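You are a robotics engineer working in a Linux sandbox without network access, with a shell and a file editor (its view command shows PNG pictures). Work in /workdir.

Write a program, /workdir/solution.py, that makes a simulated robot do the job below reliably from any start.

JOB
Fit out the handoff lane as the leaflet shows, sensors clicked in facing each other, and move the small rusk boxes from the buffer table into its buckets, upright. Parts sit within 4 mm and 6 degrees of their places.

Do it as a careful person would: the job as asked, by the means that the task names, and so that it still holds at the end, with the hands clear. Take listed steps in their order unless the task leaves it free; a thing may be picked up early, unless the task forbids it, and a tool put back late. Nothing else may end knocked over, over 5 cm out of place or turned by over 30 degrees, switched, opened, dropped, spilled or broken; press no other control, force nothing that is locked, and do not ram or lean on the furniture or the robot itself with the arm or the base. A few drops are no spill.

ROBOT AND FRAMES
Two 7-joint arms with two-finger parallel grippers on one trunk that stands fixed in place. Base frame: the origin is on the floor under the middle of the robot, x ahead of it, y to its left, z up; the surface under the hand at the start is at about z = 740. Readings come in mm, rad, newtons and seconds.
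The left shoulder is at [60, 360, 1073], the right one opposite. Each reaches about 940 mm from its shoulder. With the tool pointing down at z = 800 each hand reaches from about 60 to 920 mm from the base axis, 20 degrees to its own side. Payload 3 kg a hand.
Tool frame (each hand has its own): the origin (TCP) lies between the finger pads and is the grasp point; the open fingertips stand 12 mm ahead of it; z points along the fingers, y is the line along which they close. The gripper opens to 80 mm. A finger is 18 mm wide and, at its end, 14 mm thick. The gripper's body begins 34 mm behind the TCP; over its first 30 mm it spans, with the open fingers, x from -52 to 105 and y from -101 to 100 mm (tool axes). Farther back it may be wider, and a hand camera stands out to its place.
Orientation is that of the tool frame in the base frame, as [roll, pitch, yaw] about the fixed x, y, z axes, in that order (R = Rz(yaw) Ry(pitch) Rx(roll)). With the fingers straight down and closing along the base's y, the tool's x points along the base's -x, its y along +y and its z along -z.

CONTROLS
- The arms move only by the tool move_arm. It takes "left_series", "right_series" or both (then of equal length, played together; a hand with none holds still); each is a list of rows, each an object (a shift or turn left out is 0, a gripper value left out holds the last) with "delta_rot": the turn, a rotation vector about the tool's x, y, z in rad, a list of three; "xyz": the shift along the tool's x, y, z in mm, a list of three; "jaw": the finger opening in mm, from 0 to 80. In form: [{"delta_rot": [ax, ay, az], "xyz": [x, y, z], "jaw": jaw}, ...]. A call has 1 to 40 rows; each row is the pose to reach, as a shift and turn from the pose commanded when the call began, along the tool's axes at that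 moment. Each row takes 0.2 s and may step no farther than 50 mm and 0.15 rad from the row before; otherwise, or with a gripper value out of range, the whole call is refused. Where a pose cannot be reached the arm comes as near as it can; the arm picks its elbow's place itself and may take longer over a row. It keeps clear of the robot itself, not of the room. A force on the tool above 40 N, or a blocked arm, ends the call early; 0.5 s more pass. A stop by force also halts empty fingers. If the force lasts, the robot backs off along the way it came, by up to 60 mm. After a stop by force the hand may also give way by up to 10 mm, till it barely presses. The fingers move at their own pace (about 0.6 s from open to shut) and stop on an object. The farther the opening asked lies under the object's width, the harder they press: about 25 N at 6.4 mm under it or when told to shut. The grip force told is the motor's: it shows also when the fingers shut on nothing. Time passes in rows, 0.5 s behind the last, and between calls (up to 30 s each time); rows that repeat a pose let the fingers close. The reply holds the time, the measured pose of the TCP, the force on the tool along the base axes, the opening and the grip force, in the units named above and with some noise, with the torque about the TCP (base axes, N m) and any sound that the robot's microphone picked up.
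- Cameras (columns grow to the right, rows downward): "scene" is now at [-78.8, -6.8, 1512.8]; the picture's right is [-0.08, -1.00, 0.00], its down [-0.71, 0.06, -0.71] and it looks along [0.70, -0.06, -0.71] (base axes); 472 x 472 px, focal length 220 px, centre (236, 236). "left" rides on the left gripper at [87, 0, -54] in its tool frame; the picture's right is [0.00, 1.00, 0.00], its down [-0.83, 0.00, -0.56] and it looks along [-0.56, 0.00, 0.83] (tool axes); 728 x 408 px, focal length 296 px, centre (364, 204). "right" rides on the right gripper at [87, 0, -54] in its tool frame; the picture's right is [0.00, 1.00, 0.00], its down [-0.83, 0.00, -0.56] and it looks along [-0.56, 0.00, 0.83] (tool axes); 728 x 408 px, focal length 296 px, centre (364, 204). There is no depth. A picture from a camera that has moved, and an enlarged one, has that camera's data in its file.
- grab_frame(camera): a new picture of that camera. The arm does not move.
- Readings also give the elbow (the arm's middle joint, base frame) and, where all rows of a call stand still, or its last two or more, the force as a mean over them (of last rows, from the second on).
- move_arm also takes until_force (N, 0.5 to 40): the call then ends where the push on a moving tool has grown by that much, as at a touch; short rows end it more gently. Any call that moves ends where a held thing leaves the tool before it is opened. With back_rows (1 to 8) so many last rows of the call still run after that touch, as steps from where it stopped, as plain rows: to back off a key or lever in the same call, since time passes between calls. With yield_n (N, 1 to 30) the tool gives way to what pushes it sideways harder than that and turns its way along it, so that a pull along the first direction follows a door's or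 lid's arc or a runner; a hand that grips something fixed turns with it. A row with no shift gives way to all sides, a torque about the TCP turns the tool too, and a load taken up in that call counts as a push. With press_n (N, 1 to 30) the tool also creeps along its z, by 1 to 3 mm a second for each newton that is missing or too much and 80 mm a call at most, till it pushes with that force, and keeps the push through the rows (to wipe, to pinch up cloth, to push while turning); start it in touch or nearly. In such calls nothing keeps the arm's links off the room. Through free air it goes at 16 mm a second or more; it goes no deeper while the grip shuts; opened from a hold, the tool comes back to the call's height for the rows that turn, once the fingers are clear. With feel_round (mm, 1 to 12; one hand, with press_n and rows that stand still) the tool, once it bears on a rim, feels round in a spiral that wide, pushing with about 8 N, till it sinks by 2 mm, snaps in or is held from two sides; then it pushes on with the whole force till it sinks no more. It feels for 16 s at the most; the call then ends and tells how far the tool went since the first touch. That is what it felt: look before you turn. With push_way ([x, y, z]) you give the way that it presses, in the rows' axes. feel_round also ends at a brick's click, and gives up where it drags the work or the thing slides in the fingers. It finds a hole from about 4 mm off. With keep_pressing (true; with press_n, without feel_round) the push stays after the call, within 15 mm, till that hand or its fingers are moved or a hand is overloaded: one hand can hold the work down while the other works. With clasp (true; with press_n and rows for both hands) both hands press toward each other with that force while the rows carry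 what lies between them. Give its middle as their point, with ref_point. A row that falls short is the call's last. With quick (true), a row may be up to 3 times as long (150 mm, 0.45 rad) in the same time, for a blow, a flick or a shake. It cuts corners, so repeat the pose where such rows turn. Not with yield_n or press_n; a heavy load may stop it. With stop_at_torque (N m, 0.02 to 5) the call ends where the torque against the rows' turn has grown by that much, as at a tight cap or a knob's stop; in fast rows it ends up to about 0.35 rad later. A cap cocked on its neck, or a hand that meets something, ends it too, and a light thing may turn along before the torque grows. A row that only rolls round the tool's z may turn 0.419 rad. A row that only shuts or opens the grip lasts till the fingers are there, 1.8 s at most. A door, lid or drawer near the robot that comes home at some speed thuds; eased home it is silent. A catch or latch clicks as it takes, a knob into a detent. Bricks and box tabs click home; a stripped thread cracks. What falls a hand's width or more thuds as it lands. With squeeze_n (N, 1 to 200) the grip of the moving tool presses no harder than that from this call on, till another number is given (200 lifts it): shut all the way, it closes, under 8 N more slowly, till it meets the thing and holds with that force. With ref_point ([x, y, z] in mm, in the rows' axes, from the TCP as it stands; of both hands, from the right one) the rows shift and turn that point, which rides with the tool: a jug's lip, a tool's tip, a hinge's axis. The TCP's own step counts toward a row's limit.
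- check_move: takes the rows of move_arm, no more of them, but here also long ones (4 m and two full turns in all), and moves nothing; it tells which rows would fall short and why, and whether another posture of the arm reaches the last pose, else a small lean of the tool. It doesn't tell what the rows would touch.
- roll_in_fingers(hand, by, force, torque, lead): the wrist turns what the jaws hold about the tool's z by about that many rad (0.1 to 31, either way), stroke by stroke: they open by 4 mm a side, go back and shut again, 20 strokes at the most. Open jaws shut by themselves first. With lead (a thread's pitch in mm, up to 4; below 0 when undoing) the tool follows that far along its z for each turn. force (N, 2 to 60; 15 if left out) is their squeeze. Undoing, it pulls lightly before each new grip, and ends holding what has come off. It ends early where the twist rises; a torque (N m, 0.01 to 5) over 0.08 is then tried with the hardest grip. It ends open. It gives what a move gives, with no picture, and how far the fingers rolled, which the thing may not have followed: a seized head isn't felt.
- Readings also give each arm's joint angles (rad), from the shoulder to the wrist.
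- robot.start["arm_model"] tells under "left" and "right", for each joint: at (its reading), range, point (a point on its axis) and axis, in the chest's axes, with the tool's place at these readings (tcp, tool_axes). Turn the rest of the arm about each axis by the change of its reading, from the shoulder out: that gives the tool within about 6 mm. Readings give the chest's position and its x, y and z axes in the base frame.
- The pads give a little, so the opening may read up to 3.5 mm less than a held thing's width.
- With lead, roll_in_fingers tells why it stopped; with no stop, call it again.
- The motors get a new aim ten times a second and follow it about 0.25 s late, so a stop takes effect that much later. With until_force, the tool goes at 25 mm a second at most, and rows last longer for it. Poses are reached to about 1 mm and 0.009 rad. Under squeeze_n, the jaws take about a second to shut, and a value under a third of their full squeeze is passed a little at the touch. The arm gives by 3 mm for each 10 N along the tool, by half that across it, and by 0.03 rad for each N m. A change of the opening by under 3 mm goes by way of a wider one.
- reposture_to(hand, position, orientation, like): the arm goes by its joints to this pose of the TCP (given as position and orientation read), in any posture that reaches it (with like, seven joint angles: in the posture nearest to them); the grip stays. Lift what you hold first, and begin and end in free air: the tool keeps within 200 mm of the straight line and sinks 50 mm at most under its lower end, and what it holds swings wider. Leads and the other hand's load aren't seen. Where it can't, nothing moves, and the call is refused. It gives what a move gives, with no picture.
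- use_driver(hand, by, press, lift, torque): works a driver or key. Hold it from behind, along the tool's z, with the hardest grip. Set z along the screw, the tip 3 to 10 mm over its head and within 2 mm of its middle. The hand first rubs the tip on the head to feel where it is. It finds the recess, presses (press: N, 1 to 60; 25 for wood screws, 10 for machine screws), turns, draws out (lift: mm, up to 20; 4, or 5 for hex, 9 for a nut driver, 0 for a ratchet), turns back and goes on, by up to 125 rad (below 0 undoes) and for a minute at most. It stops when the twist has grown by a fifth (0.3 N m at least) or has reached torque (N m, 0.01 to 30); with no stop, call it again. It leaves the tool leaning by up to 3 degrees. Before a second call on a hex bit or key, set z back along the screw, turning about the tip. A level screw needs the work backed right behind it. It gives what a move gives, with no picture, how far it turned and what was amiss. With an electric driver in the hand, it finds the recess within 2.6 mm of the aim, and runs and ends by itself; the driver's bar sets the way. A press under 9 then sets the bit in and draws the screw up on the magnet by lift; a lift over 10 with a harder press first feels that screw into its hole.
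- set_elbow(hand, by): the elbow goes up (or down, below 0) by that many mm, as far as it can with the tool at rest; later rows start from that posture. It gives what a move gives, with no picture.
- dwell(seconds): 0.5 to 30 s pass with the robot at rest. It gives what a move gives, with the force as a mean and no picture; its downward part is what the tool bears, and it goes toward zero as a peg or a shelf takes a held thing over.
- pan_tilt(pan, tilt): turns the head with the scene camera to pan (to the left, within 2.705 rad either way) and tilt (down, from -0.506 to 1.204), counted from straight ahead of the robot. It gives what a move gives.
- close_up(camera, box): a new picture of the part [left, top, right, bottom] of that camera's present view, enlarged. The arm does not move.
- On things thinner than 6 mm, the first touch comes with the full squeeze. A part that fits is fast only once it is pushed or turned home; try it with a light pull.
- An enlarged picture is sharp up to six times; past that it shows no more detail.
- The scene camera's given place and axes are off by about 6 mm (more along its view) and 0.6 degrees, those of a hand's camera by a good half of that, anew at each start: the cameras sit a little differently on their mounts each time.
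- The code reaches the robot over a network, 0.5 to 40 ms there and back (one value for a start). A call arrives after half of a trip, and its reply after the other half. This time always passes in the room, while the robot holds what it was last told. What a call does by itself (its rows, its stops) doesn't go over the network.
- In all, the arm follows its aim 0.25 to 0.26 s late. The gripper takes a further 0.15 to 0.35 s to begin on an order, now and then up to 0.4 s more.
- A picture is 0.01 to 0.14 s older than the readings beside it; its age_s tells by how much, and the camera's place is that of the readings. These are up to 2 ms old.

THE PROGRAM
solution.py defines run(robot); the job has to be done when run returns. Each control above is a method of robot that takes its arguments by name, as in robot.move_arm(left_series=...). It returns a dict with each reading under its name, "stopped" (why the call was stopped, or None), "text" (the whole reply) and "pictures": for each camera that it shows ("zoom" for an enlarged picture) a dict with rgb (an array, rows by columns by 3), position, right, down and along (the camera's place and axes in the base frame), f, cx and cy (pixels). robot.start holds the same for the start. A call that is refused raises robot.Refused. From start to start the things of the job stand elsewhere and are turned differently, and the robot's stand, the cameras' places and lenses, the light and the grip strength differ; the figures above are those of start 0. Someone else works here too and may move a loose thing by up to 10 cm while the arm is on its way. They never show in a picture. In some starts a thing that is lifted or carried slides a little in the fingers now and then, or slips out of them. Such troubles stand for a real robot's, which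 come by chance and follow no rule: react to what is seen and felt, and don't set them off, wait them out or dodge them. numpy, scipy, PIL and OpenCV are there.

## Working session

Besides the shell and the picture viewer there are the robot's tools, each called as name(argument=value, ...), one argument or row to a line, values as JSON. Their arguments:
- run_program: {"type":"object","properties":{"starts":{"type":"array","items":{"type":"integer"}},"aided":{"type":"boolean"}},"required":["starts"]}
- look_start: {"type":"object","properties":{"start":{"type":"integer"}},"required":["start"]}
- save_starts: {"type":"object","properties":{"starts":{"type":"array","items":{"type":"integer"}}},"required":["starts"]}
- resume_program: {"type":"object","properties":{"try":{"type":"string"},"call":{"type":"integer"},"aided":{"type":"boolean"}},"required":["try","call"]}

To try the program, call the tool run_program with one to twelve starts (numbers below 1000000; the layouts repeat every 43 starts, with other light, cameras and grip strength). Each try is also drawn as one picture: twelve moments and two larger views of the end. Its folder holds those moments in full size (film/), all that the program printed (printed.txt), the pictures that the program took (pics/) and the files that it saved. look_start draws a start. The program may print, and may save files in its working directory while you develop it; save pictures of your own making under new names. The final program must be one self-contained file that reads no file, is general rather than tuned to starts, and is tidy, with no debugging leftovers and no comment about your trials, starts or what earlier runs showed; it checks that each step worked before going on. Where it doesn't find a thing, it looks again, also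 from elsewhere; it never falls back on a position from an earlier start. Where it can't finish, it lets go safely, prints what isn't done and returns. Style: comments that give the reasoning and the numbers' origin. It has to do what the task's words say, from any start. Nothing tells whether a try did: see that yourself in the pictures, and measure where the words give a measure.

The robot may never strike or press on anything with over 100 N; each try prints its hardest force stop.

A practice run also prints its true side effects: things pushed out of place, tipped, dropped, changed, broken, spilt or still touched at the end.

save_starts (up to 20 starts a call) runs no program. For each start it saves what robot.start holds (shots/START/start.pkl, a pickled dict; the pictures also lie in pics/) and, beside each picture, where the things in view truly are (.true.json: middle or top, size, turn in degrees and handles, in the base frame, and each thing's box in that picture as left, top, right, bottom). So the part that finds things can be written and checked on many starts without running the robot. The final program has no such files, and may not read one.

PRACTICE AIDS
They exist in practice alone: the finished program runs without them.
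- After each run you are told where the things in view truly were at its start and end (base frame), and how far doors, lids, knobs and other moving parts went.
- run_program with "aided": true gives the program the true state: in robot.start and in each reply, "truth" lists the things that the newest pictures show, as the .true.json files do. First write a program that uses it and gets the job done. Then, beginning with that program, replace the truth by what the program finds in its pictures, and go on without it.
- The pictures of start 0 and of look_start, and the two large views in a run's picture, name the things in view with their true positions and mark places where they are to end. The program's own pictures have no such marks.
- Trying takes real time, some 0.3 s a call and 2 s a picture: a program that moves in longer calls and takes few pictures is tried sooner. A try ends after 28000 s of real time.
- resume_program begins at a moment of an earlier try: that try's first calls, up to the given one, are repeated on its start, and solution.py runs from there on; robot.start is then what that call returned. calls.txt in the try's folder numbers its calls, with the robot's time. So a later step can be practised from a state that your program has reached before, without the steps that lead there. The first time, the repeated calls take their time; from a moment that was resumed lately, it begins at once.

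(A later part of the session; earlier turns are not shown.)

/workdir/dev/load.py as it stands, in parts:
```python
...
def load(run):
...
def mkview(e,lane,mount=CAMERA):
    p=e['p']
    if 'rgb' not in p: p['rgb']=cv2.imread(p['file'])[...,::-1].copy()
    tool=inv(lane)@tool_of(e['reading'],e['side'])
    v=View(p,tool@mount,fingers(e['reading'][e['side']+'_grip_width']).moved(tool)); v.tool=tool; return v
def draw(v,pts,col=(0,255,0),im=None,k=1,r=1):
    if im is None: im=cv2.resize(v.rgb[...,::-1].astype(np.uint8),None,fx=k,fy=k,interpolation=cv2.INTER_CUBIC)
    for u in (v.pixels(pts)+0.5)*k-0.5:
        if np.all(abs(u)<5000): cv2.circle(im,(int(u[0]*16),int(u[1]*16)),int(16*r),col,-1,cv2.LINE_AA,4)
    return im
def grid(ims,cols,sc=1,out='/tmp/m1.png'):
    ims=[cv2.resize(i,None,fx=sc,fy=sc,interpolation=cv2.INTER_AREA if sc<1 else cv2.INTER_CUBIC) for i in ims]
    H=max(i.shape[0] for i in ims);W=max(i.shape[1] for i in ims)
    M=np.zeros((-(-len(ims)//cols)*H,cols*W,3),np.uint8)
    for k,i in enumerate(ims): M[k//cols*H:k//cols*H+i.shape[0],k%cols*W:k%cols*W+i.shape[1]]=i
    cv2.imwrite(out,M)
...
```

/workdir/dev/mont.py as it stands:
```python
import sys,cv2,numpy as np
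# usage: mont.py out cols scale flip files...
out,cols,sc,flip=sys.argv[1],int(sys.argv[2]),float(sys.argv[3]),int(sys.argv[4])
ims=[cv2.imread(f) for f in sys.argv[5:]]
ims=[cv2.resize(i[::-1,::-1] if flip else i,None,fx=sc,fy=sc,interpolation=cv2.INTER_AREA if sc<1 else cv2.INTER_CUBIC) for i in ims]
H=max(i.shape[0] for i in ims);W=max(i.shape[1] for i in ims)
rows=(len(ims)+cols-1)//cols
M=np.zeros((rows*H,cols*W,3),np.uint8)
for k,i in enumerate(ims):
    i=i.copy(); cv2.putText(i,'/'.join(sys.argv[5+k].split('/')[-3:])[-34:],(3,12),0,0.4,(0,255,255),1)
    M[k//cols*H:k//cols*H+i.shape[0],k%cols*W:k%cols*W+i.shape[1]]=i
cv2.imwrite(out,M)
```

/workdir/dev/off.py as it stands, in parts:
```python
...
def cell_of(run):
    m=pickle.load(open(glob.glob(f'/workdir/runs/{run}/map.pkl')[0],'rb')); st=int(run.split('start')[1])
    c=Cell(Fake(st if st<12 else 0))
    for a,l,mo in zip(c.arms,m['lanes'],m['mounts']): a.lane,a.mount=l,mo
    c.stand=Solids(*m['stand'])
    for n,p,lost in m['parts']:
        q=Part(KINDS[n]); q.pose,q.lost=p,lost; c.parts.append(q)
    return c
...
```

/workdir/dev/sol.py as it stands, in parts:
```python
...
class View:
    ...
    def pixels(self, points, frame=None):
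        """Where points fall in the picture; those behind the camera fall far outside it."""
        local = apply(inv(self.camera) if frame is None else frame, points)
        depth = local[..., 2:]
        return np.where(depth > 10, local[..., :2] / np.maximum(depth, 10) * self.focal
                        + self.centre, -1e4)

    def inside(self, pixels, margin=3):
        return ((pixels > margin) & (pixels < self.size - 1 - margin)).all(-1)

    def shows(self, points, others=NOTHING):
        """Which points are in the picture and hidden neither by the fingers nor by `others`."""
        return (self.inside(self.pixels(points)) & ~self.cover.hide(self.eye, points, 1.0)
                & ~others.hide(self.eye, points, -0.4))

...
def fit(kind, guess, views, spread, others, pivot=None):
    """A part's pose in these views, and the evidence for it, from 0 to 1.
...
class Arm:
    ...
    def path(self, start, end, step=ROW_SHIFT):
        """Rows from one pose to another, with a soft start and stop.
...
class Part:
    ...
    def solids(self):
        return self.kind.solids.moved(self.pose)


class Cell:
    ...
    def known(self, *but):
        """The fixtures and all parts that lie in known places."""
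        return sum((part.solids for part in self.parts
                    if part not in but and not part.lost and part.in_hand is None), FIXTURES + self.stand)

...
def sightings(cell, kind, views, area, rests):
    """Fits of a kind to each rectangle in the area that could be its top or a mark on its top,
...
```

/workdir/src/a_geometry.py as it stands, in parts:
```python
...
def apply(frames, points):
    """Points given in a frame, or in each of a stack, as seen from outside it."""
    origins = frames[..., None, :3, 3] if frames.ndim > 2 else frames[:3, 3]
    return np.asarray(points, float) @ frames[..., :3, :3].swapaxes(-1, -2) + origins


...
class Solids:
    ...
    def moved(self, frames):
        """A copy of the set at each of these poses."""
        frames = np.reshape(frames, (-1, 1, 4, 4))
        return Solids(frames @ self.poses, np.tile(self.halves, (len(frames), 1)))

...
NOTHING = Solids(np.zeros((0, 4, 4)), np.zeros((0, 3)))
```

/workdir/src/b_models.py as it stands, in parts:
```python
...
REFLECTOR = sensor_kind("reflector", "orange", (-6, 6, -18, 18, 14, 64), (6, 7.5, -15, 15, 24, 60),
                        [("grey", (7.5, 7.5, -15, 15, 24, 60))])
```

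run_program(
  starts=[4,5,6,7,8,9,10,11],
)

```text
start 4: the program ran to its end; ended at 105 s after 66 calls; force stops 0; side effects: none; picture: runs/012_start4/film.png
truly, at the start (base frame, mm): lane bucket middle [483.0, -256.0, 756.0], turned 35.0 degrees; lane bucket middle [781.0, -555.0, 756.0], turned 177.0 degrees; lane bucket middle [704.0, -194.0, 756.0], turned -23.0 degrees; lane bucket middle [884.0, -256.0, 756.0], turned -68.0 degrees; guide rail middle [495.0, -366.0, 750.0], turned -98.0 degrees; guide rail middle [695.0, -430.0, 750.0], turned -89.0 degrees; small rusk box middle [819.0, 322.0, 817.0], turned 101.0 degrees; small rusk box middle [577.0, 389.0, 817.0], turned 83.0 degrees; small rusk box middle [689.0, 398.0, 817.0], turned -99.0 degrees; small rusk box middle [670.0, 223.0, 817.0], turned -95.0 degrees; small rusk box middle [833.0, 395.0, 817.0], turned -170.0 degrees; small rusk box middle [765.0, 237.0, 817.0], turned -95.0 degrees; small rusk box middle [668.0, 326.0, 817.0], turned -105.0 degrees; small rusk box middle [742.0, 305.0, 817.0], turned 32.0 degrees; small rusk box middle [581.0, 300.0, 817.0], turned -90.0 degrees; small rusk box middle [756.0, 392.0, 817.0], turned -87.0 degrees
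truly, at the end (base frame, mm): lane bucket middle [483.0, -256.0, 756.0], turned 35.0 degrees; lane bucket middle [781.0, -555.0, 756.0], turned 177.0 degrees; lane bucket middle [704.0, -194.0, 756.0], turned -23.0 degrees; lane bucket middle [884.0, -256.0, 756.0], turned -68.0 degrees; guide rail middle [495.0, -366.0, 750.0], turned -98.0 degrees; guide rail middle [695.0, -430.0, 750.0], turned -89.0 degrees; small rusk box middle [819.0, 322.0, 817.0], turned 101.0 degrees; small rusk box middle [577.0, 389.0, 817.0], turned 83.0 degrees; small rusk box middle [689.0, 398.0, 817.0], turned -99.0 degrees; small rusk box middle [670.0, 223.0, 817.0], turned -95.0 degrees; small rusk box middle [833.0, 395.0, 817.0], turned -170.0 degrees; small rusk box middle [765.0, 237.0, 817.0], turned -95.0 degrees; small rusk box middle [668.0, 326.0, 817.0], turned -105.0 degrees; small rusk box middle [742.0, 305.0, 817.0], turned 32.0 degrees; small rusk box middle [581.0, 300.0, 817.0], turned -90.0 degrees; small rusk box middle [756.0, 392.0, 817.0], turned -87.0 degrees
left [ 715.02    0.28    0.00] yaw 0.49708148445333145 mount [-3.28 -1.68  5.61] [ 0.85  6.59 -1.79] cpu 2
right [715.16   0.30  -0.16] yaw -0.45271291397332875 mount [ 0.04  2.03 -2.82] [-0.97  0.55  2.29] cpu 5
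yby rrb ybr bry ['eye', 'reflector'] [ 351.06 -372.56  860.10]
bucket [  65.43 -554.96  740.14] 87.0
bucket [ -10.76 -194.17  740.61] 67.0
bucket [-231.94 -255.88  740.26] 125.0
bucket [ 169.97 -255.39  740.39] 22.0
rail [ -19.92 -429.78  739.81] 1.0
rail [-220.06 -366.31  739.99] 172.0
eye [ 167.56 -383.20  740.53] -86.0
reflector [ -95.34 -472.48  738.99] 42.0
cpu 27

start 5: the program ran to its end; ended at 107 s after 66 calls; force stops 0; side effects: none; picture: runs/012_start5/film.png
truly, at the start (base frame, mm): lane bucket middle [477.0, -235.0, 756.0], turned 26.0 degrees; lane bucket middle [664.0, -223.0, 756.0], turned -106.0 degrees; lane bucket middle [765.0, -229.0, 756.0], turned -92.0 degrees; lane bucket middle [871.0, -209.0, 756.0], turned -100.0 degrees; guide rail middle [596.0, -98.0, 750.0], turned -89.0 degrees; guide rail middle [706.0, -339.0, 750.0], turned 86.0 degrees; small rusk box middle [821.0, 347.0, 817.0], turned -168.0 degrees; small rusk box middle [613.0, 450.0, 817.0], turned -91.0 degrees; small rusk box middle [684.0, 430.0, 817.0], turned -42.0 degrees; small rusk box middle [686.0, 270.0, 817.0], turned -95.0 degrees; small rusk box middle [848.0, 454.0, 817.0], turned 26.0 degrees; small rusk box middle [753.0, 305.0, 817.0], turned -89.0 degrees; small rusk box middle [674.0, 356.0, 817.0], turned 75.0 degrees; small rusk box middle [758.0, 361.0, 817.0], turned -90.0 degrees; small rusk box middle [592.0, 361.0, 817.0], turned -121.0 degrees; small rusk box middle [759.0, 420.0, 817.0], turned -83.0 degrees
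truly, at the end (base frame, mm): lane bucket middle [477.0, -235.0, 756.0], turned 26.0 degrees; lane bucket middle [664.0, -223.0, 756.0], turned -106.0 degrees; lane bucket middle [765.0, -229.0, 756.0], turned -92.0 degrees; lane bucket middle [871.0, -209.0, 756.0], turned -100.0 degrees; guide rail middle [596.0, -98.0, 750.0], turned -89.0 degrees; guide rail middle [706.0, -339.0, 750.0], turned 86.0 degrees; small rusk box middle [821.0, 347.0, 817.0], turned -168.0 degrees; small rusk box middle [613.0, 450.0, 817.0], turned -91.0 degrees; small rusk box middle [684.0, 430.0, 817.0], turned -42.0 degrees; small rusk box middle [686.0, 270.0, 817.0], turned -95.0 degrees; small rusk box middle [848.0, 454.0, 817.0], turned 26.0 degrees; small rusk box middle [753.0, 305.0, 817.0], turned -89.0 degrees; small rusk box middle [674.0, 356.0, 817.0], turned 75.0 degrees; small rusk box middle [758.0, 361.0, 817.0], turned -90.0 degrees; small rusk box middle [592.0, 361.0, 817.0], turned -121.0 degrees; small rusk box middle [759.0, 420.0, 817.0], turned -83.0 degrees
left [ 715.05   50.30    0.06] yaw 0.6985596851784415 mount [ 1.10  4.74  4.08] [ 9.59  1.63  1.30] cpu 3
right [ 714.93   50.39    0.16] yaw 0.3438555627943685 mount [-0.06  0.72  8.13] [-2.52  1.87  3.94] cpu 5
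yby rrb ybr bry ['eye', 'reflector'] [ 325.03 -375.81  860.10]
bucket [ -50.43 -273.35  740.71] 164.0
bucket [  52.50 -279.33  739.87] 178.0
bucket [-237.58 -285.27  739.74] 116.0
bucket [ 156.97 -258.99  740.23] 170.0
rail [  -8.21 -389.71  740.32] 176.0
rail [-117.98 -147.91  740.67] 1.0
eye [  95.55 -129.65  739.78] -33.0
reflector [  53.55 -450.81  738.41] 79.0
cpu 27

start 6: the program ran to its end; ended at 106 s after 66 calls; force stops 0; side effects: none; picture: runs/012_start6/film.png
truly, at the start (base frame, mm): lane bucket middle [400.0, -240.0, 756.0], turned -156.0 degrees; lane bucket middle [613.0, -279.0, 756.0], turned -95.0 degrees; lane bucket middle [667.0, -151.0, 756.0], turned 11.0 degrees; lane bucket middle [744.0, -256.0, 756.0], turned -165.0 degrees; guide rail middle [627.0, -382.0, 750.0], turned -87.0 degrees; guide rail middle [639.0, -464.0, 750.0], turned -89.0 degrees; small rusk box middle [776.0, 329.0, 817.0], turned -78.0 degrees; small rusk box middle [542.0, 380.0, 817.0], turned -70.0 degrees; small rusk box middle [627.0, 375.0, 817.0], turned -79.0 degrees; small rusk box middle [627.0, 216.0, 817.0], turned -169.0 degrees; small rusk box middle [786.0, 393.0, 817.0], turned -85.0 degrees; small rusk box middle [699.0, 221.0, 817.0], turned -88.0 degrees; small rusk box middle [617.0, 300.0, 817.0], turned 87.0 degrees; small rusk box middle [694.0, 296.0, 817.0], turned -93.0 degrees; small rusk box middle [534.0, 290.0, 817.0], turned -88.0 degrees; small rusk box middle [705.0, 395.0, 817.0], turned -88.0 degrees
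truly, at the end (base frame, mm): lane bucket middle [400.0, -240.0, 756.0], turned -156.0 degrees; lane bucket middle [613.0, -279.0, 756.0], turned -95.0 degrees; lane bucket middle [667.0, -151.0, 756.0], turned 11.0 degrees; lane bucket middle [744.0, -256.0, 756.0], turned -165.0 degrees; guide rail middle [627.0, -382.0, 750.0], turned -87.0 degrees; guide rail middle [639.0, -464.0, 750.0], turned -89.0 degrees; small rusk box middle [776.0, 329.0, 817.0], turned -78.0 degrees; small rusk box middle [542.0, 380.0, 817.0], turned -70.0 degrees; small rusk box middle [627.0, 375.0, 817.0], turned -79.0 degrees; small rusk box middle [627.0, 216.0, 817.0], turned -169.0 degrees; small rusk box middle [786.0, 393.0, 817.0], turned -85.0 degrees; small rusk box middle [699.0, 221.0, 817.0], turned -88.0 degrees; small rusk box middle [617.0, 300.0, 817.0], turned 87.0 degrees; small rusk box middle [694.0, 296.0, 817.0], turned -93.0 degrees; small rusk box middle [534.0, 290.0, 817.0], turned -88.0 degrees; small rusk box middle [705.0, 395.0, 817.0], turned -88.0 degrees
left [665.03   0.01  -0.01] yaw -0.3963545820872303 mount [-1.64 -1.34 -4.05] [ 6.02  4.93  4.10] cpu 2
right [665.00   0.14  -0.11] yaw 0.5948131912360948 mount [ 1.59  2.11 -3.28] [ 0.98  1.34  1.48] cpu 5
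yby rrb ybr bry ['eye', 'reflector'] [ 307.31 -468.20  860.10]
bucket [  78.26 -255.40  739.92] 105.0
bucket [ -52.81 -278.98  740.21] 175.0
bucket [-265.75 -239.54  740.23] 114.0
bucket [   1.51 -150.70  740.20] 101.0
rail [ -26.43 -464.27  739.39] 1.0
rail [ -38.48 -381.68  739.70] 3.0
eye [ -27.84 -537.92  739.05] 91.0
reflector [  27.08 -543.79  738.69] -60.0
cpu 28

start 7: the program ran to its end; ended at 107 s after 66 calls; force stops 0; side effects: none; picture: runs/012_start7/film.png
truly, at the start (base frame, mm): lane bucket middle [549.0, -82.0, 756.0], turned 159.0 degrees; lane bucket middle [716.0, -134.0, 756.0], turned -112.0 degrees; lane bucket middle [822.0, -112.0, 756.0], turned 97.0 degrees; lane bucket middle [910.0, -137.0, 756.0], turned -92.0 degrees; guide rail middle [666.0, -276.0, 750.0], turned -98.0 degrees; guide rail middle [734.0, -337.0, 750.0], turned -90.0 degrees; small rusk box middle [866.0, 399.0, 817.0], turned -2.0 degrees; small rusk box middle [658.0, 482.0, 817.0], turned -20.0 degrees; small rusk box middle [724.0, 494.0, 817.0], turned -89.0 degrees; small rusk box middle [730.0, 342.0, 817.0], turned 42.0 degrees; small rusk box middle [890.0, 488.0, 817.0], turned -93.0 degrees; small rusk box middle [824.0, 330.0, 817.0], turned -93.0 degrees; small rusk box middle [725.0, 411.0, 817.0], turned -90.0 degrees; small rusk box middle [801.0, 445.0, 817.0], turned -82.0 degrees; small rusk box middle [646.0, 410.0, 817.0], turned -112.0 degrees; small rusk box middle [799.0, 522.0, 817.0], turned -29.0 degrees
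truly, at the end (base frame, mm): lane bucket middle [549.0, -82.0, 756.0], turned 159.0 degrees; lane bucket middle [716.0, -134.0, 756.0], turned -112.0 degrees; lane bucket middle [822.0, -112.0, 756.0], turned 97.0 degrees; lane bucket middle [910.0, -137.0, 756.0], turned -92.0 degrees; guide rail middle [666.0, -276.0, 750.0], turned -98.0 degrees; guide rail middle [734.0, -337.0, 750.0], turned -90.0 degrees; small rusk box middle [866.0, 399.0, 817.0], turned -2.0 degrees; small rusk box middle [658.0, 482.0, 817.0], turned -20.0 degrees; small rusk box middle [724.0, 494.0, 817.0], turned -89.0 degrees; small rusk box middle [730.0, 342.0, 817.0], turned 42.0 degrees; small rusk box middle [890.0, 488.0, 817.0], turned -93.0 degrees; small rusk box middle [824.0, 330.0, 817.0], turned -93.0 degrees; small rusk box middle [725.0, 411.0, 817.0], turned -90.0 degrees; small rusk box middle [801.0, 445.0, 817.0], turned -82.0 degrees; small rusk box middle [646.0, 410.0, 817.0], turned -112.0 degrees; small rusk box middle [799.0, 522.0, 817.0], turned -29.0 degrees
left [764.98 100.14  -0.03] yaw 0.3566550641336509 mount [-1.36  3.40 -1.07] [ 3.64 -2.18  7.86] cpu 2
right [765.06 100.07  -0.12] yaw -0.9266441369679901 mount [ 1.12  2.20  9.00] [ 8.07 -0.21  3.58] cpu 5
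yby rrb ybr bry ['eye', 'reflector'] [ 338.76 -379.78  860.10]
bucket [ -50.96 -233.98  740.68] 158.0
bucket [-216.66 -181.81  741.00] 69.0
bucket [  56.19 -211.22  739.54] 7.0
bucket [ 143.65 -235.82  740.59] 178.0
rail [ -31.68 -436.68  739.68] 0.0
rail [ -99.97 -375.91  740.27] 172.0
eye [  72.33 -517.05  739.52] -9.0
reflector [ -89.17 -495.61  738.63] 45.0
cpu 30

start 8: the program ran to its end; ended at 130 s after 80 calls; force stops 0; side effects: none; picture: runs/012_start8/film.png
truly, at the start (base frame, mm): lane bucket middle [446.0, -212.0, 756.0], turned -42.0 degrees; lane bucket middle [608.0, -210.0, 756.0], turned 100.0 degrees; lane bucket middle [715.0, -168.0, 756.0], turned -82.0 degrees; lane bucket middle [823.0, -234.0, 756.0], turned -66.0 degrees; guide rail middle [462.0, -375.0, 750.0], turned 94.0 degrees; guide rail middle [731.0, -391.0, 750.0], turned -175.0 degrees; small rusk box middle [771.0, 295.0, 817.0], turned 10.0 degrees; small rusk box middle [550.0, 382.0, 817.0], turned -13.0 degrees; small rusk box middle [617.0, 400.0, 817.0], turned -95.0 degrees; small rusk box middle [620.0, 222.0, 817.0], turned -84.0 degrees; small rusk box middle [785.0, 363.0, 817.0], turned -88.0 degrees; small rusk box middle [722.0, 221.0, 817.0], turned -93.0 degrees; small rusk box middle [620.0, 340.0, 817.0], turned -93.0 degrees; small rusk box middle [695.0, 293.0, 817.0], turned -18.0 degrees; small rusk box middle [554.0, 302.0, 817.0], turned -90.0 degrees; small rusk box middle [701.0, 363.0, 817.0], turned 91.0 degrees
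truly, at the end (base frame, mm): lane bucket middle [446.0, -212.0, 756.0], turned -42.0 degrees; lane bucket middle [608.0, -210.0, 756.0], turned 100.0 degrees; lane bucket middle [715.0, -168.0, 756.0], turned -82.0 degrees; lane bucket middle [823.0, -234.0, 756.0], turned -66.0 degrees; guide rail middle [462.0, -375.0, 750.0], turned 94.0 degrees; guide rail middle [731.0, -391.0, 750.0], turned -175.0 degrees; small rusk box middle [771.0, 295.0, 817.0], turned 10.0 degrees; small rusk box middle [550.0, 382.0, 817.0], turned -13.0 degrees; small rusk box middle [617.0, 400.0, 817.0], turned -95.0 degrees; small rusk box middle [620.0, 222.0, 817.0], turned -84.0 degrees; small rusk box middle [785.0, 363.0, 817.0], turned -88.0 degrees; small rusk box middle [722.0, 221.0, 817.0], turned -93.0 degrees; small rusk box middle [620.0, 340.0, 817.0], turned -93.0 degrees; small rusk box middle [695.0, 293.0, 817.0], turned -18.0 degrees; small rusk box middle [554.0, 302.0, 817.0], turned -90.0 degrees; small rusk box middle [701.0, 363.0, 817.0], turned 91.0 degrees
left [664.99   0.13  -0.10] yaw 0.4584845991464969 mount [-1.22 -1.88 -0.15] [ 7.58 -0.81  1.84] cpu 2
right [664.93   0.02  -0.01] yaw 0.3768321110575194 mount [ 1.96 -0.32 -3.54] [-3.19 -0.15  2.97] cpu 4
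yby rrb ybr bry ['eye', 'reflector'] [ 335.31 -430.43  860.10]
bucket [ -57.68 -209.62  740.38] 10.0
bucket [  49.64 -167.54  740.03] 8.0
bucket [-219.67 -211.45  740.27] 48.0
bucket [ 157.33 -233.06  740.08] 23.0
rail [  66.15 -390.69  739.57] 95.0
rail [-202.60 -374.73  739.48] 4.0
eye [ -15.43 -367.42  739.72] -104.0
LOST reflector
cpu 27

start 9: the program ran to its end; ended at 104 s after 66 calls; force stops 0; side effects: none; picture: runs/012_start9/film.png
truly, at the start (base frame, mm): lane bucket middle [489.0, -281.0, 756.0], turned 127.0 degrees; lane bucket middle [637.0, -224.0, 756.0], turned -93.0 degrees; lane bucket middle [725.0, -254.0, 756.0], turned -90.0 degrees; lane bucket middle [814.0, -235.0, 756.0], turned -104.0 degrees; guide rail middle [527.0, -511.0, 750.0], turned 82.0 degrees; guide rail middle [568.0, -448.0, 750.0], turned -92.0 degrees; small rusk box middle [776.0, 321.0, 817.0], turned -96.0 degrees; small rusk box middle [557.0, 414.0, 817.0], turned 3.0 degrees; small rusk box middle [637.0, 378.0, 817.0], turned -93.0 degrees; small rusk box middle [637.0, 243.0, 817.0], turned -86.0 degrees; small rusk box middle [802.0, 401.0, 817.0], turned -94.0 degrees; small rusk box middle [713.0, 221.0, 817.0], turned -136.0 degrees; small rusk box middle [633.0, 307.0, 817.0], turned -87.0 degrees; small rusk box middle [698.0, 322.0, 817.0], turned -90.0 degrees; small rusk box middle [538.0, 314.0, 817.0], turned -79.0 degrees; small rusk box middle [721.0, 386.0, 817.0], turned -100.0 degrees
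truly, at the end (base frame, mm): lane bucket middle [489.0, -281.0, 756.0], turned 127.0 degrees; lane bucket middle [637.0, -224.0, 756.0], turned -93.0 degrees; lane bucket middle [725.0, -254.0, 756.0], turned -90.0 degrees; lane bucket middle [814.0, -235.0, 756.0], turned -104.0 degrees; guide rail middle [527.0, -511.0, 750.0], turned 82.0 degrees; guide rail middle [568.0, -448.0, 750.0], turned -92.0 degrees; small rusk box middle [776.0, 321.0, 817.0], turned -96.0 degrees; small rusk box middle [557.0, 414.0, 817.0], turned 3.0 degrees; small rusk box middle [637.0, 378.0, 817.0], turned -93.0 degrees; small rusk box middle [637.0, 243.0, 817.0], turned -86.0 degrees; small rusk box middle [802.0, 401.0, 817.0], turned -94.0 degrees; small rusk box middle [713.0, 221.0, 817.0], turned -136.0 degrees; small rusk box middle [633.0, 307.0, 817.0], turned -87.0 degrees; small rusk box middle [698.0, 322.0, 817.0], turned -90.0 degrees; small rusk box middle [538.0, 314.0, 817.0], turned -79.0 degrees; small rusk box middle [721.0, 386.0, 817.0], turned -100.0 degrees
left [ 664.91    0.09    0.00] yaw -0.5531770318459912 mount [ 2.16  0.80 -4.78] [ 6.69 -6.65 -2.00] cpu 3
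right [665.01   0.18  -0.13] yaw -0.5490346299870249 mount [ 2.49  0.77 -5.37] [ 6.66 -7.50  2.00] cpu 5
yby rrb ybr bry ['eye', 'reflector'] [ 327.93 -437.52  860.10]
bucket [ -27.53 -224.95  739.79] 177.0
bucket [  60.10 -254.03  739.59] 1.0
bucket [-176.25 -281.71  740.16] 37.0
bucket [ 149.10 -235.21  739.40] 166.0
rail [-138.01 -511.47  740.08] 172.0
rail [ -97.25 -448.36  740.03] 178.0
eye [  77.99 -497.17  739.65] -146.0
reflector [ -72.09 -351.51  739.53] -12.0
cpu 25

start 10: the program ran to its end; ended at 121 s after 72 calls; force stops 0; side effects: none; picture: runs/012_start10/film.png
truly, at the start (base frame, mm): lane bucket middle [548.0, -309.0, 756.0], turned -161.0 degrees; lane bucket middle [689.0, -322.0, 756.0], turned 96.0 degrees; lane bucket middle [786.0, -296.0, 756.0], turned -87.0 degrees; lane bucket middle [874.0, -309.0, 756.0], turned -94.0 degrees; guide rail middle [639.0, -429.0, 750.0], turned -87.0 degrees; guide rail middle [712.0, -496.0, 750.0], turned -91.0 degrees; small rusk box middle [848.0, 237.0, 817.0], turned -96.0 degrees; small rusk box middle [600.0, 339.0, 817.0], turned -45.0 degrees; small rusk box middle [679.0, 351.0, 817.0], turned 122.0 degrees; small rusk box middle [664.0, 198.0, 817.0], turned -132.0 degrees; small rusk box middle [844.0, 312.0, 817.0], turned -94.0 degrees; small rusk box middle [754.0, 180.0, 817.0], turned -69.0 degrees; small rusk box middle [673.0, 274.0, 817.0], turned -93.0 degrees; small rusk box middle [770.0, 276.0, 817.0], turned -95.0 degrees; small rusk box middle [578.0, 253.0, 817.0], turned 18.0 degrees; small rusk box middle [760.0, 337.0, 817.0], turned -91.0 degrees
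truly, at the end (base frame, mm): lane bucket middle [548.0, -309.0, 756.0], turned -161.0 degrees; lane bucket middle [689.0, -322.0, 756.0], turned 96.0 degrees; lane bucket middle [786.0, -296.0, 756.0], turned -87.0 degrees; lane bucket middle [874.0, -309.0, 756.0], turned -94.0 degrees; guide rail middle [639.0, -429.0, 750.0], turned -87.0 degrees; guide rail middle [712.0, -496.0, 750.0], turned -91.0 degrees; small rusk box middle [848.0, 237.0, 817.0], turned -96.0 degrees; small rusk box middle [600.0, 339.0, 817.0], turned -45.0 degrees; small rusk box middle [679.0, 351.0, 817.0], turned 122.0 degrees; small rusk box middle [664.0, 198.0, 817.0], turned -132.0 degrees; small rusk box middle [844.0, 312.0, 817.0], turned -94.0 degrees; small rusk box middle [754.0, 180.0, 817.0], turned -69.0 degrees; small rusk box middle [673.0, 274.0, 817.0], turned -93.0 degrees; small rusk box middle [770.0, 276.0, 817.0], turned -95.0 degrees; small rusk box middle [578.0, 253.0, 817.0], turned 18.0 degrees; small rusk box middle [760.0, 337.0, 817.0], turned -91.0 degrees
left [715.10 -49.78   0.06] yaw 0.06981538333092503 mount [-0.08  0.95 -5.56] [ 3.31  0.28  3.49] cpu 2
right [714.95 -49.81   0.07] yaw -1.0575834514073168 mount [ 1.39  0.11  3.01] [ 1.90 -3.00  1.15] cpu 4
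yby rrb ybr bry ['eye', 'reflector'] [ 333.03 -442.55  860.10]
bucket [ -26.16 -272.83  740.74] 6.0
bucket [  72.56 -245.50  740.43] 3.0
bucket [ 160.32 -258.83  740.62] 176.0
bucket [-166.49 -259.78  740.44] 109.0
rail [  -2.33 -445.71  740.37] -1.0
rail [ -75.75 -379.51  740.24] 3.0
eye [  -3.00 -558.54  740.12] 144.0
reflector [ 106.62 -534.51  738.71] 68.0
cpu 28

start 11: the program ran to its end; ended at 117 s after 68 calls; force stops 0; side effects: none; picture: runs/012_start11/film.png
truly, at the start (base frame, mm): lane bucket middle [438.0, -259.0, 756.0], turned -97.0 degrees; lane bucket middle [597.0, -357.0, 756.0], turned 52.0 degrees; lane bucket middle [706.0, -425.0, 756.0], turned 90.0 degrees; lane bucket middle [805.0, -363.0, 756.0], turned -83.0 degrees; guide rail middle [433.0, -480.0, 750.0], turned -96.0 degrees; guide rail middle [616.0, -625.0, 750.0], turned -124.0 degrees; small rusk box middle [798.0, 207.0, 817.0], turned -81.0 degrees; small rusk box middle [555.0, 289.0, 817.0], turned -98.0 degrees; small rusk box middle [627.0, 278.0, 817.0], turned -87.0 degrees; small rusk box middle [622.0, 120.0, 817.0], turned -95.0 degrees; small rusk box middle [785.0, 283.0, 817.0], turned -94.0 degrees; small rusk box middle [691.0, 145.0, 817.0], turned -98.0 degrees; small rusk box middle [616.0, 202.0, 817.0], turned -164.0 degrees; small rusk box middle [726.0, 204.0, 817.0], turned -88.0 degrees; small rusk box middle [535.0, 206.0, 817.0], turned -85.0 degrees; small rusk box middle [698.0, 309.0, 817.0], turned 12.0 degrees
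truly, at the end (base frame, mm): lane bucket middle [438.0, -259.0, 756.0], turned -97.0 degrees; lane bucket middle [597.0, -357.0, 756.0], turned 52.0 degrees; lane bucket middle [706.0, -425.0, 756.0], turned 90.0 degrees; lane bucket middle [805.0, -363.0, 756.0], turned -83.0 degrees; guide rail middle [433.0, -480.0, 750.0], turned -96.0 degrees; guide rail middle [616.0, -625.0, 750.0], turned -124.0 degrees; small rusk box middle [798.0, 207.0, 817.0], turned -81.0 degrees; small rusk box middle [555.0, 289.0, 817.0], turned -98.0 degrees; small rusk box middle [627.0, 278.0, 817.0], turned -87.0 degrees; small rusk box middle [622.0, 120.0, 817.0], turned -95.0 degrees; small rusk box middle [785.0, 283.0, 817.0], turned -94.0 degrees; small rusk box middle [691.0, 145.0, 817.0], turned -98.0 degrees; small rusk box middle [616.0, 202.0, 817.0], turned -164.0 degrees; small rusk box middle [726.0, 204.0, 817.0], turned -88.0 degrees; small rusk box middle [535.0, 206.0, 817.0], turned -85.0 degrees; small rusk box middle [698.0, 309.0, 817.0], turned 12.0 degrees
left [664.95 -99.79  -0.09] yaw 0.18909326091228612 mount [-0.59 -1.02  0.49] [ 3.36  1.63 -2.32] cpu 2
right [665.12 -99.64  -0.09] yaw 0.724995154242038 mount [ 1.62 -1.75  2.06] [ 6.75  6.26  1.41] cpu 4
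yby rrb ybr bry ['eye', 'reflector'] [ 334.68 -414.13  860.10]
bucket [-227.01 -159.61  740.15] 173.0
bucket [ -68.97 -257.32  740.43] 142.0
bucket [ 139.52 -263.10  740.30] 6.0
bucket [  40.61 -325.40  740.41] 0.0
rail [ -49.31 -524.97  739.81] 146.0
rail [-232.53 -380.84  739.63] -5.0
eye [  36.17 -163.76  740.34] -93.0
reflector [ 200.29 -296.95  739.80] -1.0
cpu 28
```

```bash
cd /workdir && P=runs/012_start8/pics && python dev/mont.py /tmp/m1.png 3 0.75 0 $(ls $P/*right.png $P/*left.png | sort | tail -15 | head -12); python dev/off.py 0 011_start2 011_start3 012_start4 012_start5 012_start6 012_start7 012_start9 012_start10 012_start11
```

```text
011_start2 [665. -50.]
  eye                  r            cost 8.9 w 22 at [  1. -12.  52.] lean 37 head -122>180 gaps 3.1 9.0 fall 0  0.3s
  right box of row 4   l            cost 7.2 w 48 at [  0. -20.  72.] lean 8 head -87>-90 gaps 2.0 5.0 fall 0  0.7s
011_start3 [666.  50.]
012_start4 [715.   0.]
012_start5 [715.  50.]
  eye                  r            cost 8.7 w 22 at [  1. -12.  52.] lean 60 head -122>180 gaps 7.3 10.2 fall 0  0.3s
012_start6 [665.   0.]
  middle box of row 1  l            cost 7.1 w 40 at [14.  0. 75.] lean 8 head -179>-0 gaps 6.4 8.9 fall 22  3.4s
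012_start7 [765. 100.]
  bucket 1             r STAGE bucket cost 6.4 w 57 at [ 0.  0. 23.] lean 7 head -21>90 gaps 10.9 9.9 fall -0  1.9s
  middle box of row 1  l            cost 7.3 w 40 at [14.  0. 75.] lean 15 head -3>-0 gaps 17.5 8.1 fall 22  0.6s
012_start9 [665.   0.]
012_start10 [715. -50.]
012_start11 [ 665. -100.]
```

View /tmp/m1.png

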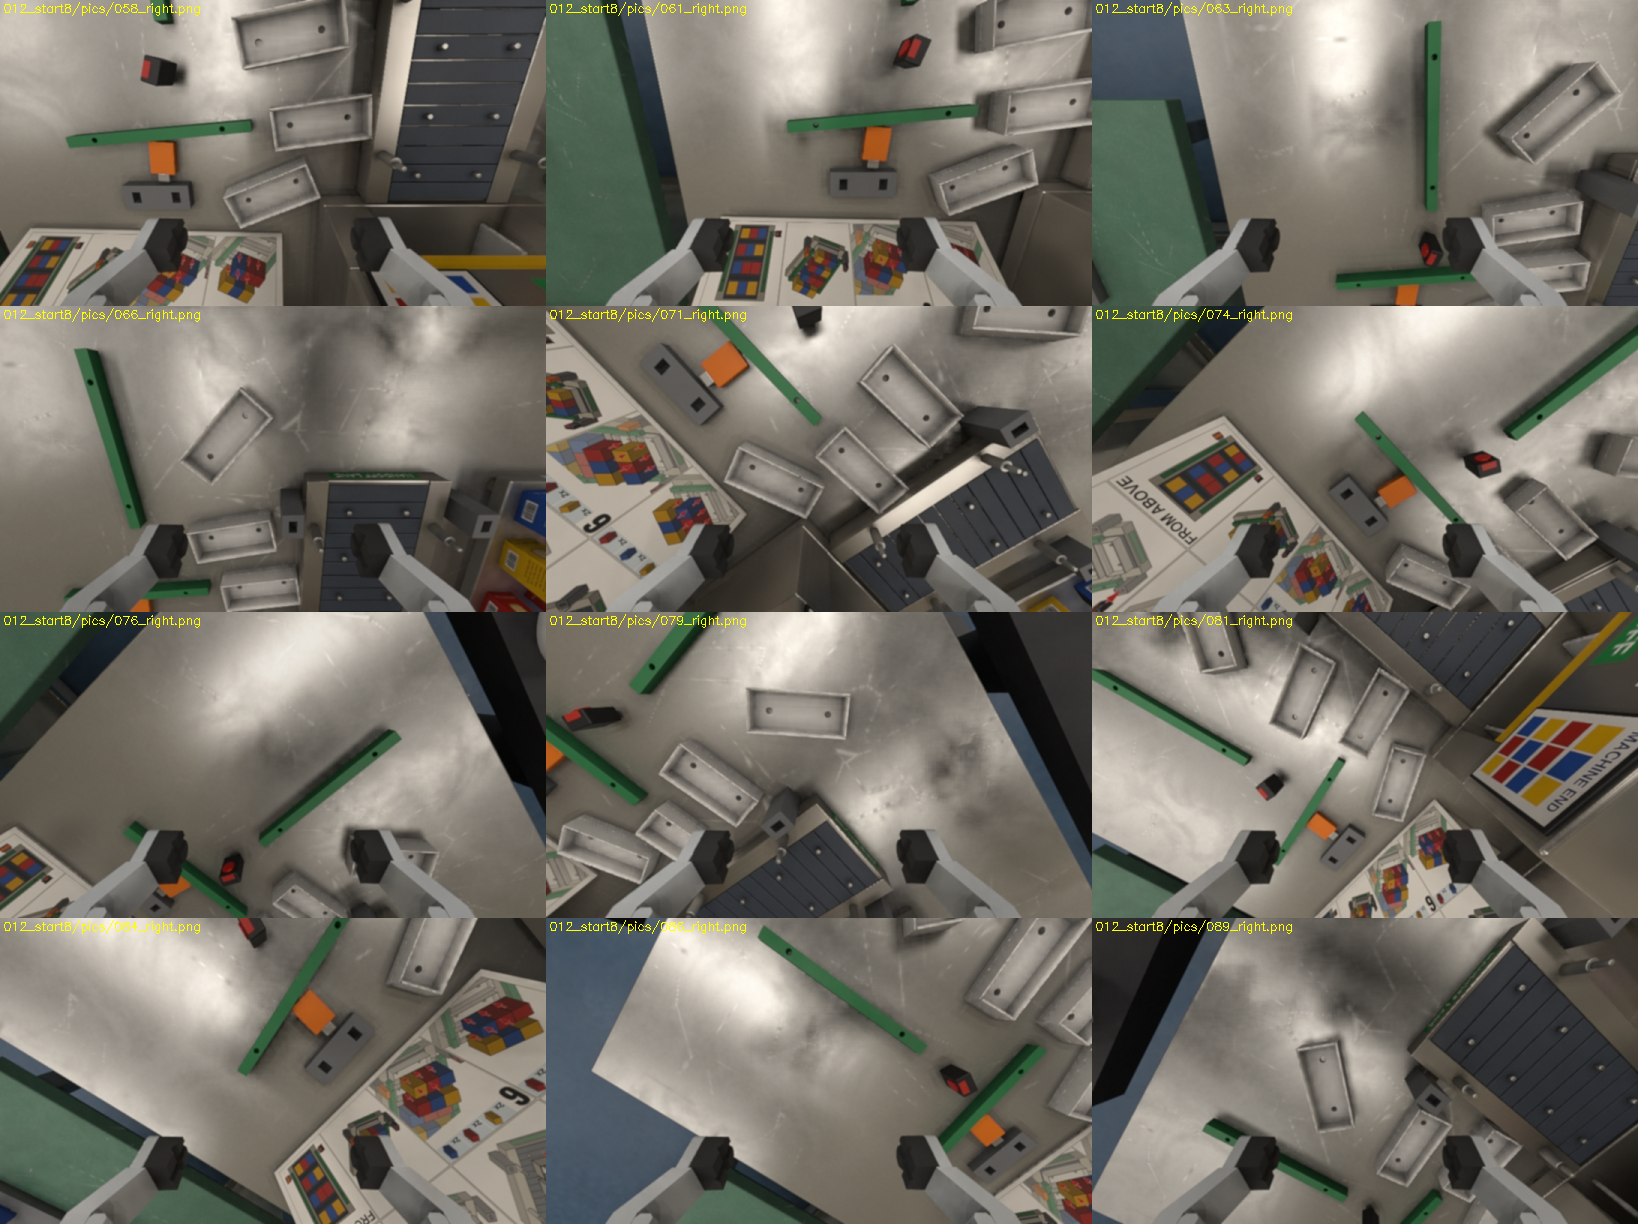

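```bash
cd /workdir && cat >> dev/off.py <<'EOF'
def views_of(run,c,lo=0,hi=10**6,wide=True):
    log,E=load(run)
    out=[]
    for e in E:
        if e['side'] in('left','right') and lo<=e['call']<=hi and (not wide or e['p']['f']<400):
            a=c.arms[e['side']=='right']; v=mkview(e,a.lane,a.mount); v.call=e['call']; v.file=e['p']['file']; out.append(v)
    return out
def show(kind,at,V,n=6,k=4,half=50,others=NOTHING):
    ims=[]
    for v in V:
        u=v.pixels(apply(at,kind.middle)[None])[0]
        if v.inside(u,10):
            pts=apply(at,kind.edges[:,0]); pts=pts[v.shows(pts,kind.solids.moved(at)+others)]
            im=cv2.copyMakeBorder(draw(v,pts,k=k,r=1),*[half*k]*4,0); a,b=(u*k).astype(int); ims.append(im[b:b+2*half*k,a:a+2*half*k])
    return ims[:n]
EOF
cat > /tmp/t10.py <<'EOF'
import sys; sys.path.insert(0,'/workdir/dev')
from off import *
c=cell_of('012_start8'); V=views_of('012_start8',c,43,70); print([v.call for v in V])
t0=time.time()
S=sightings(c,REFLECTOR,V[:4],(-330,260,-660,30),REFLECTOR.rests); print(time.time()-t0)
for at,e in S[:6]: print(round(e,2),at[:3,3],at[:3,0],at[:3,2])
ims=[]
for at,e in S[:1]:
    ims+=show(REFLECTOR,at,V,4)
    for sp in((2,2,4,.15,.15,.05),):
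        a2,e2=fit(REFLECTOR,at,V,sp,c.known()); print(round(e2,2),a2[:3,3],a2[:3,0],a2[:3,2]); ims+=show(REFLECTOR,a2,V,4)
grid(ims,4)
EOF
python /tmp/t10.py
```

```text
[43, 46, 49, 51, 53, 55, 59, 61, 63, 65, 67, 69]
16.27365231513977
0.68 [  64.04 -390.08  747.89] [-0.  0. -1.] [ 1.   -0.08 -0.  ]
0.65 [ 141.55 -396.54  747.87] [-0.  0. -1.] [-1.    0.08  0.  ]
0.35 [  78.61 -392.11  747.81] [ 0.  0. -1.] [ 1.   -0.06  0.  ]
0.32 [ 159.95 -395.31  747.8 ] [ 0. -0. -1.] [-1.    0.03 -0.  ]
0.11 [  78.93 -393.34  746.41] [-0. -0.  1.] [ 1.   -0.03  0.  ]
0.09 [ 160.45 -394.63  746.41] [-0.  0.  1.] [-1.    0.01 -0.  ]
0.67 [  63.96 -390.11  748.65] [-0.02  0.01 -1.  ] [ 1.   -0.08 -0.02]
```

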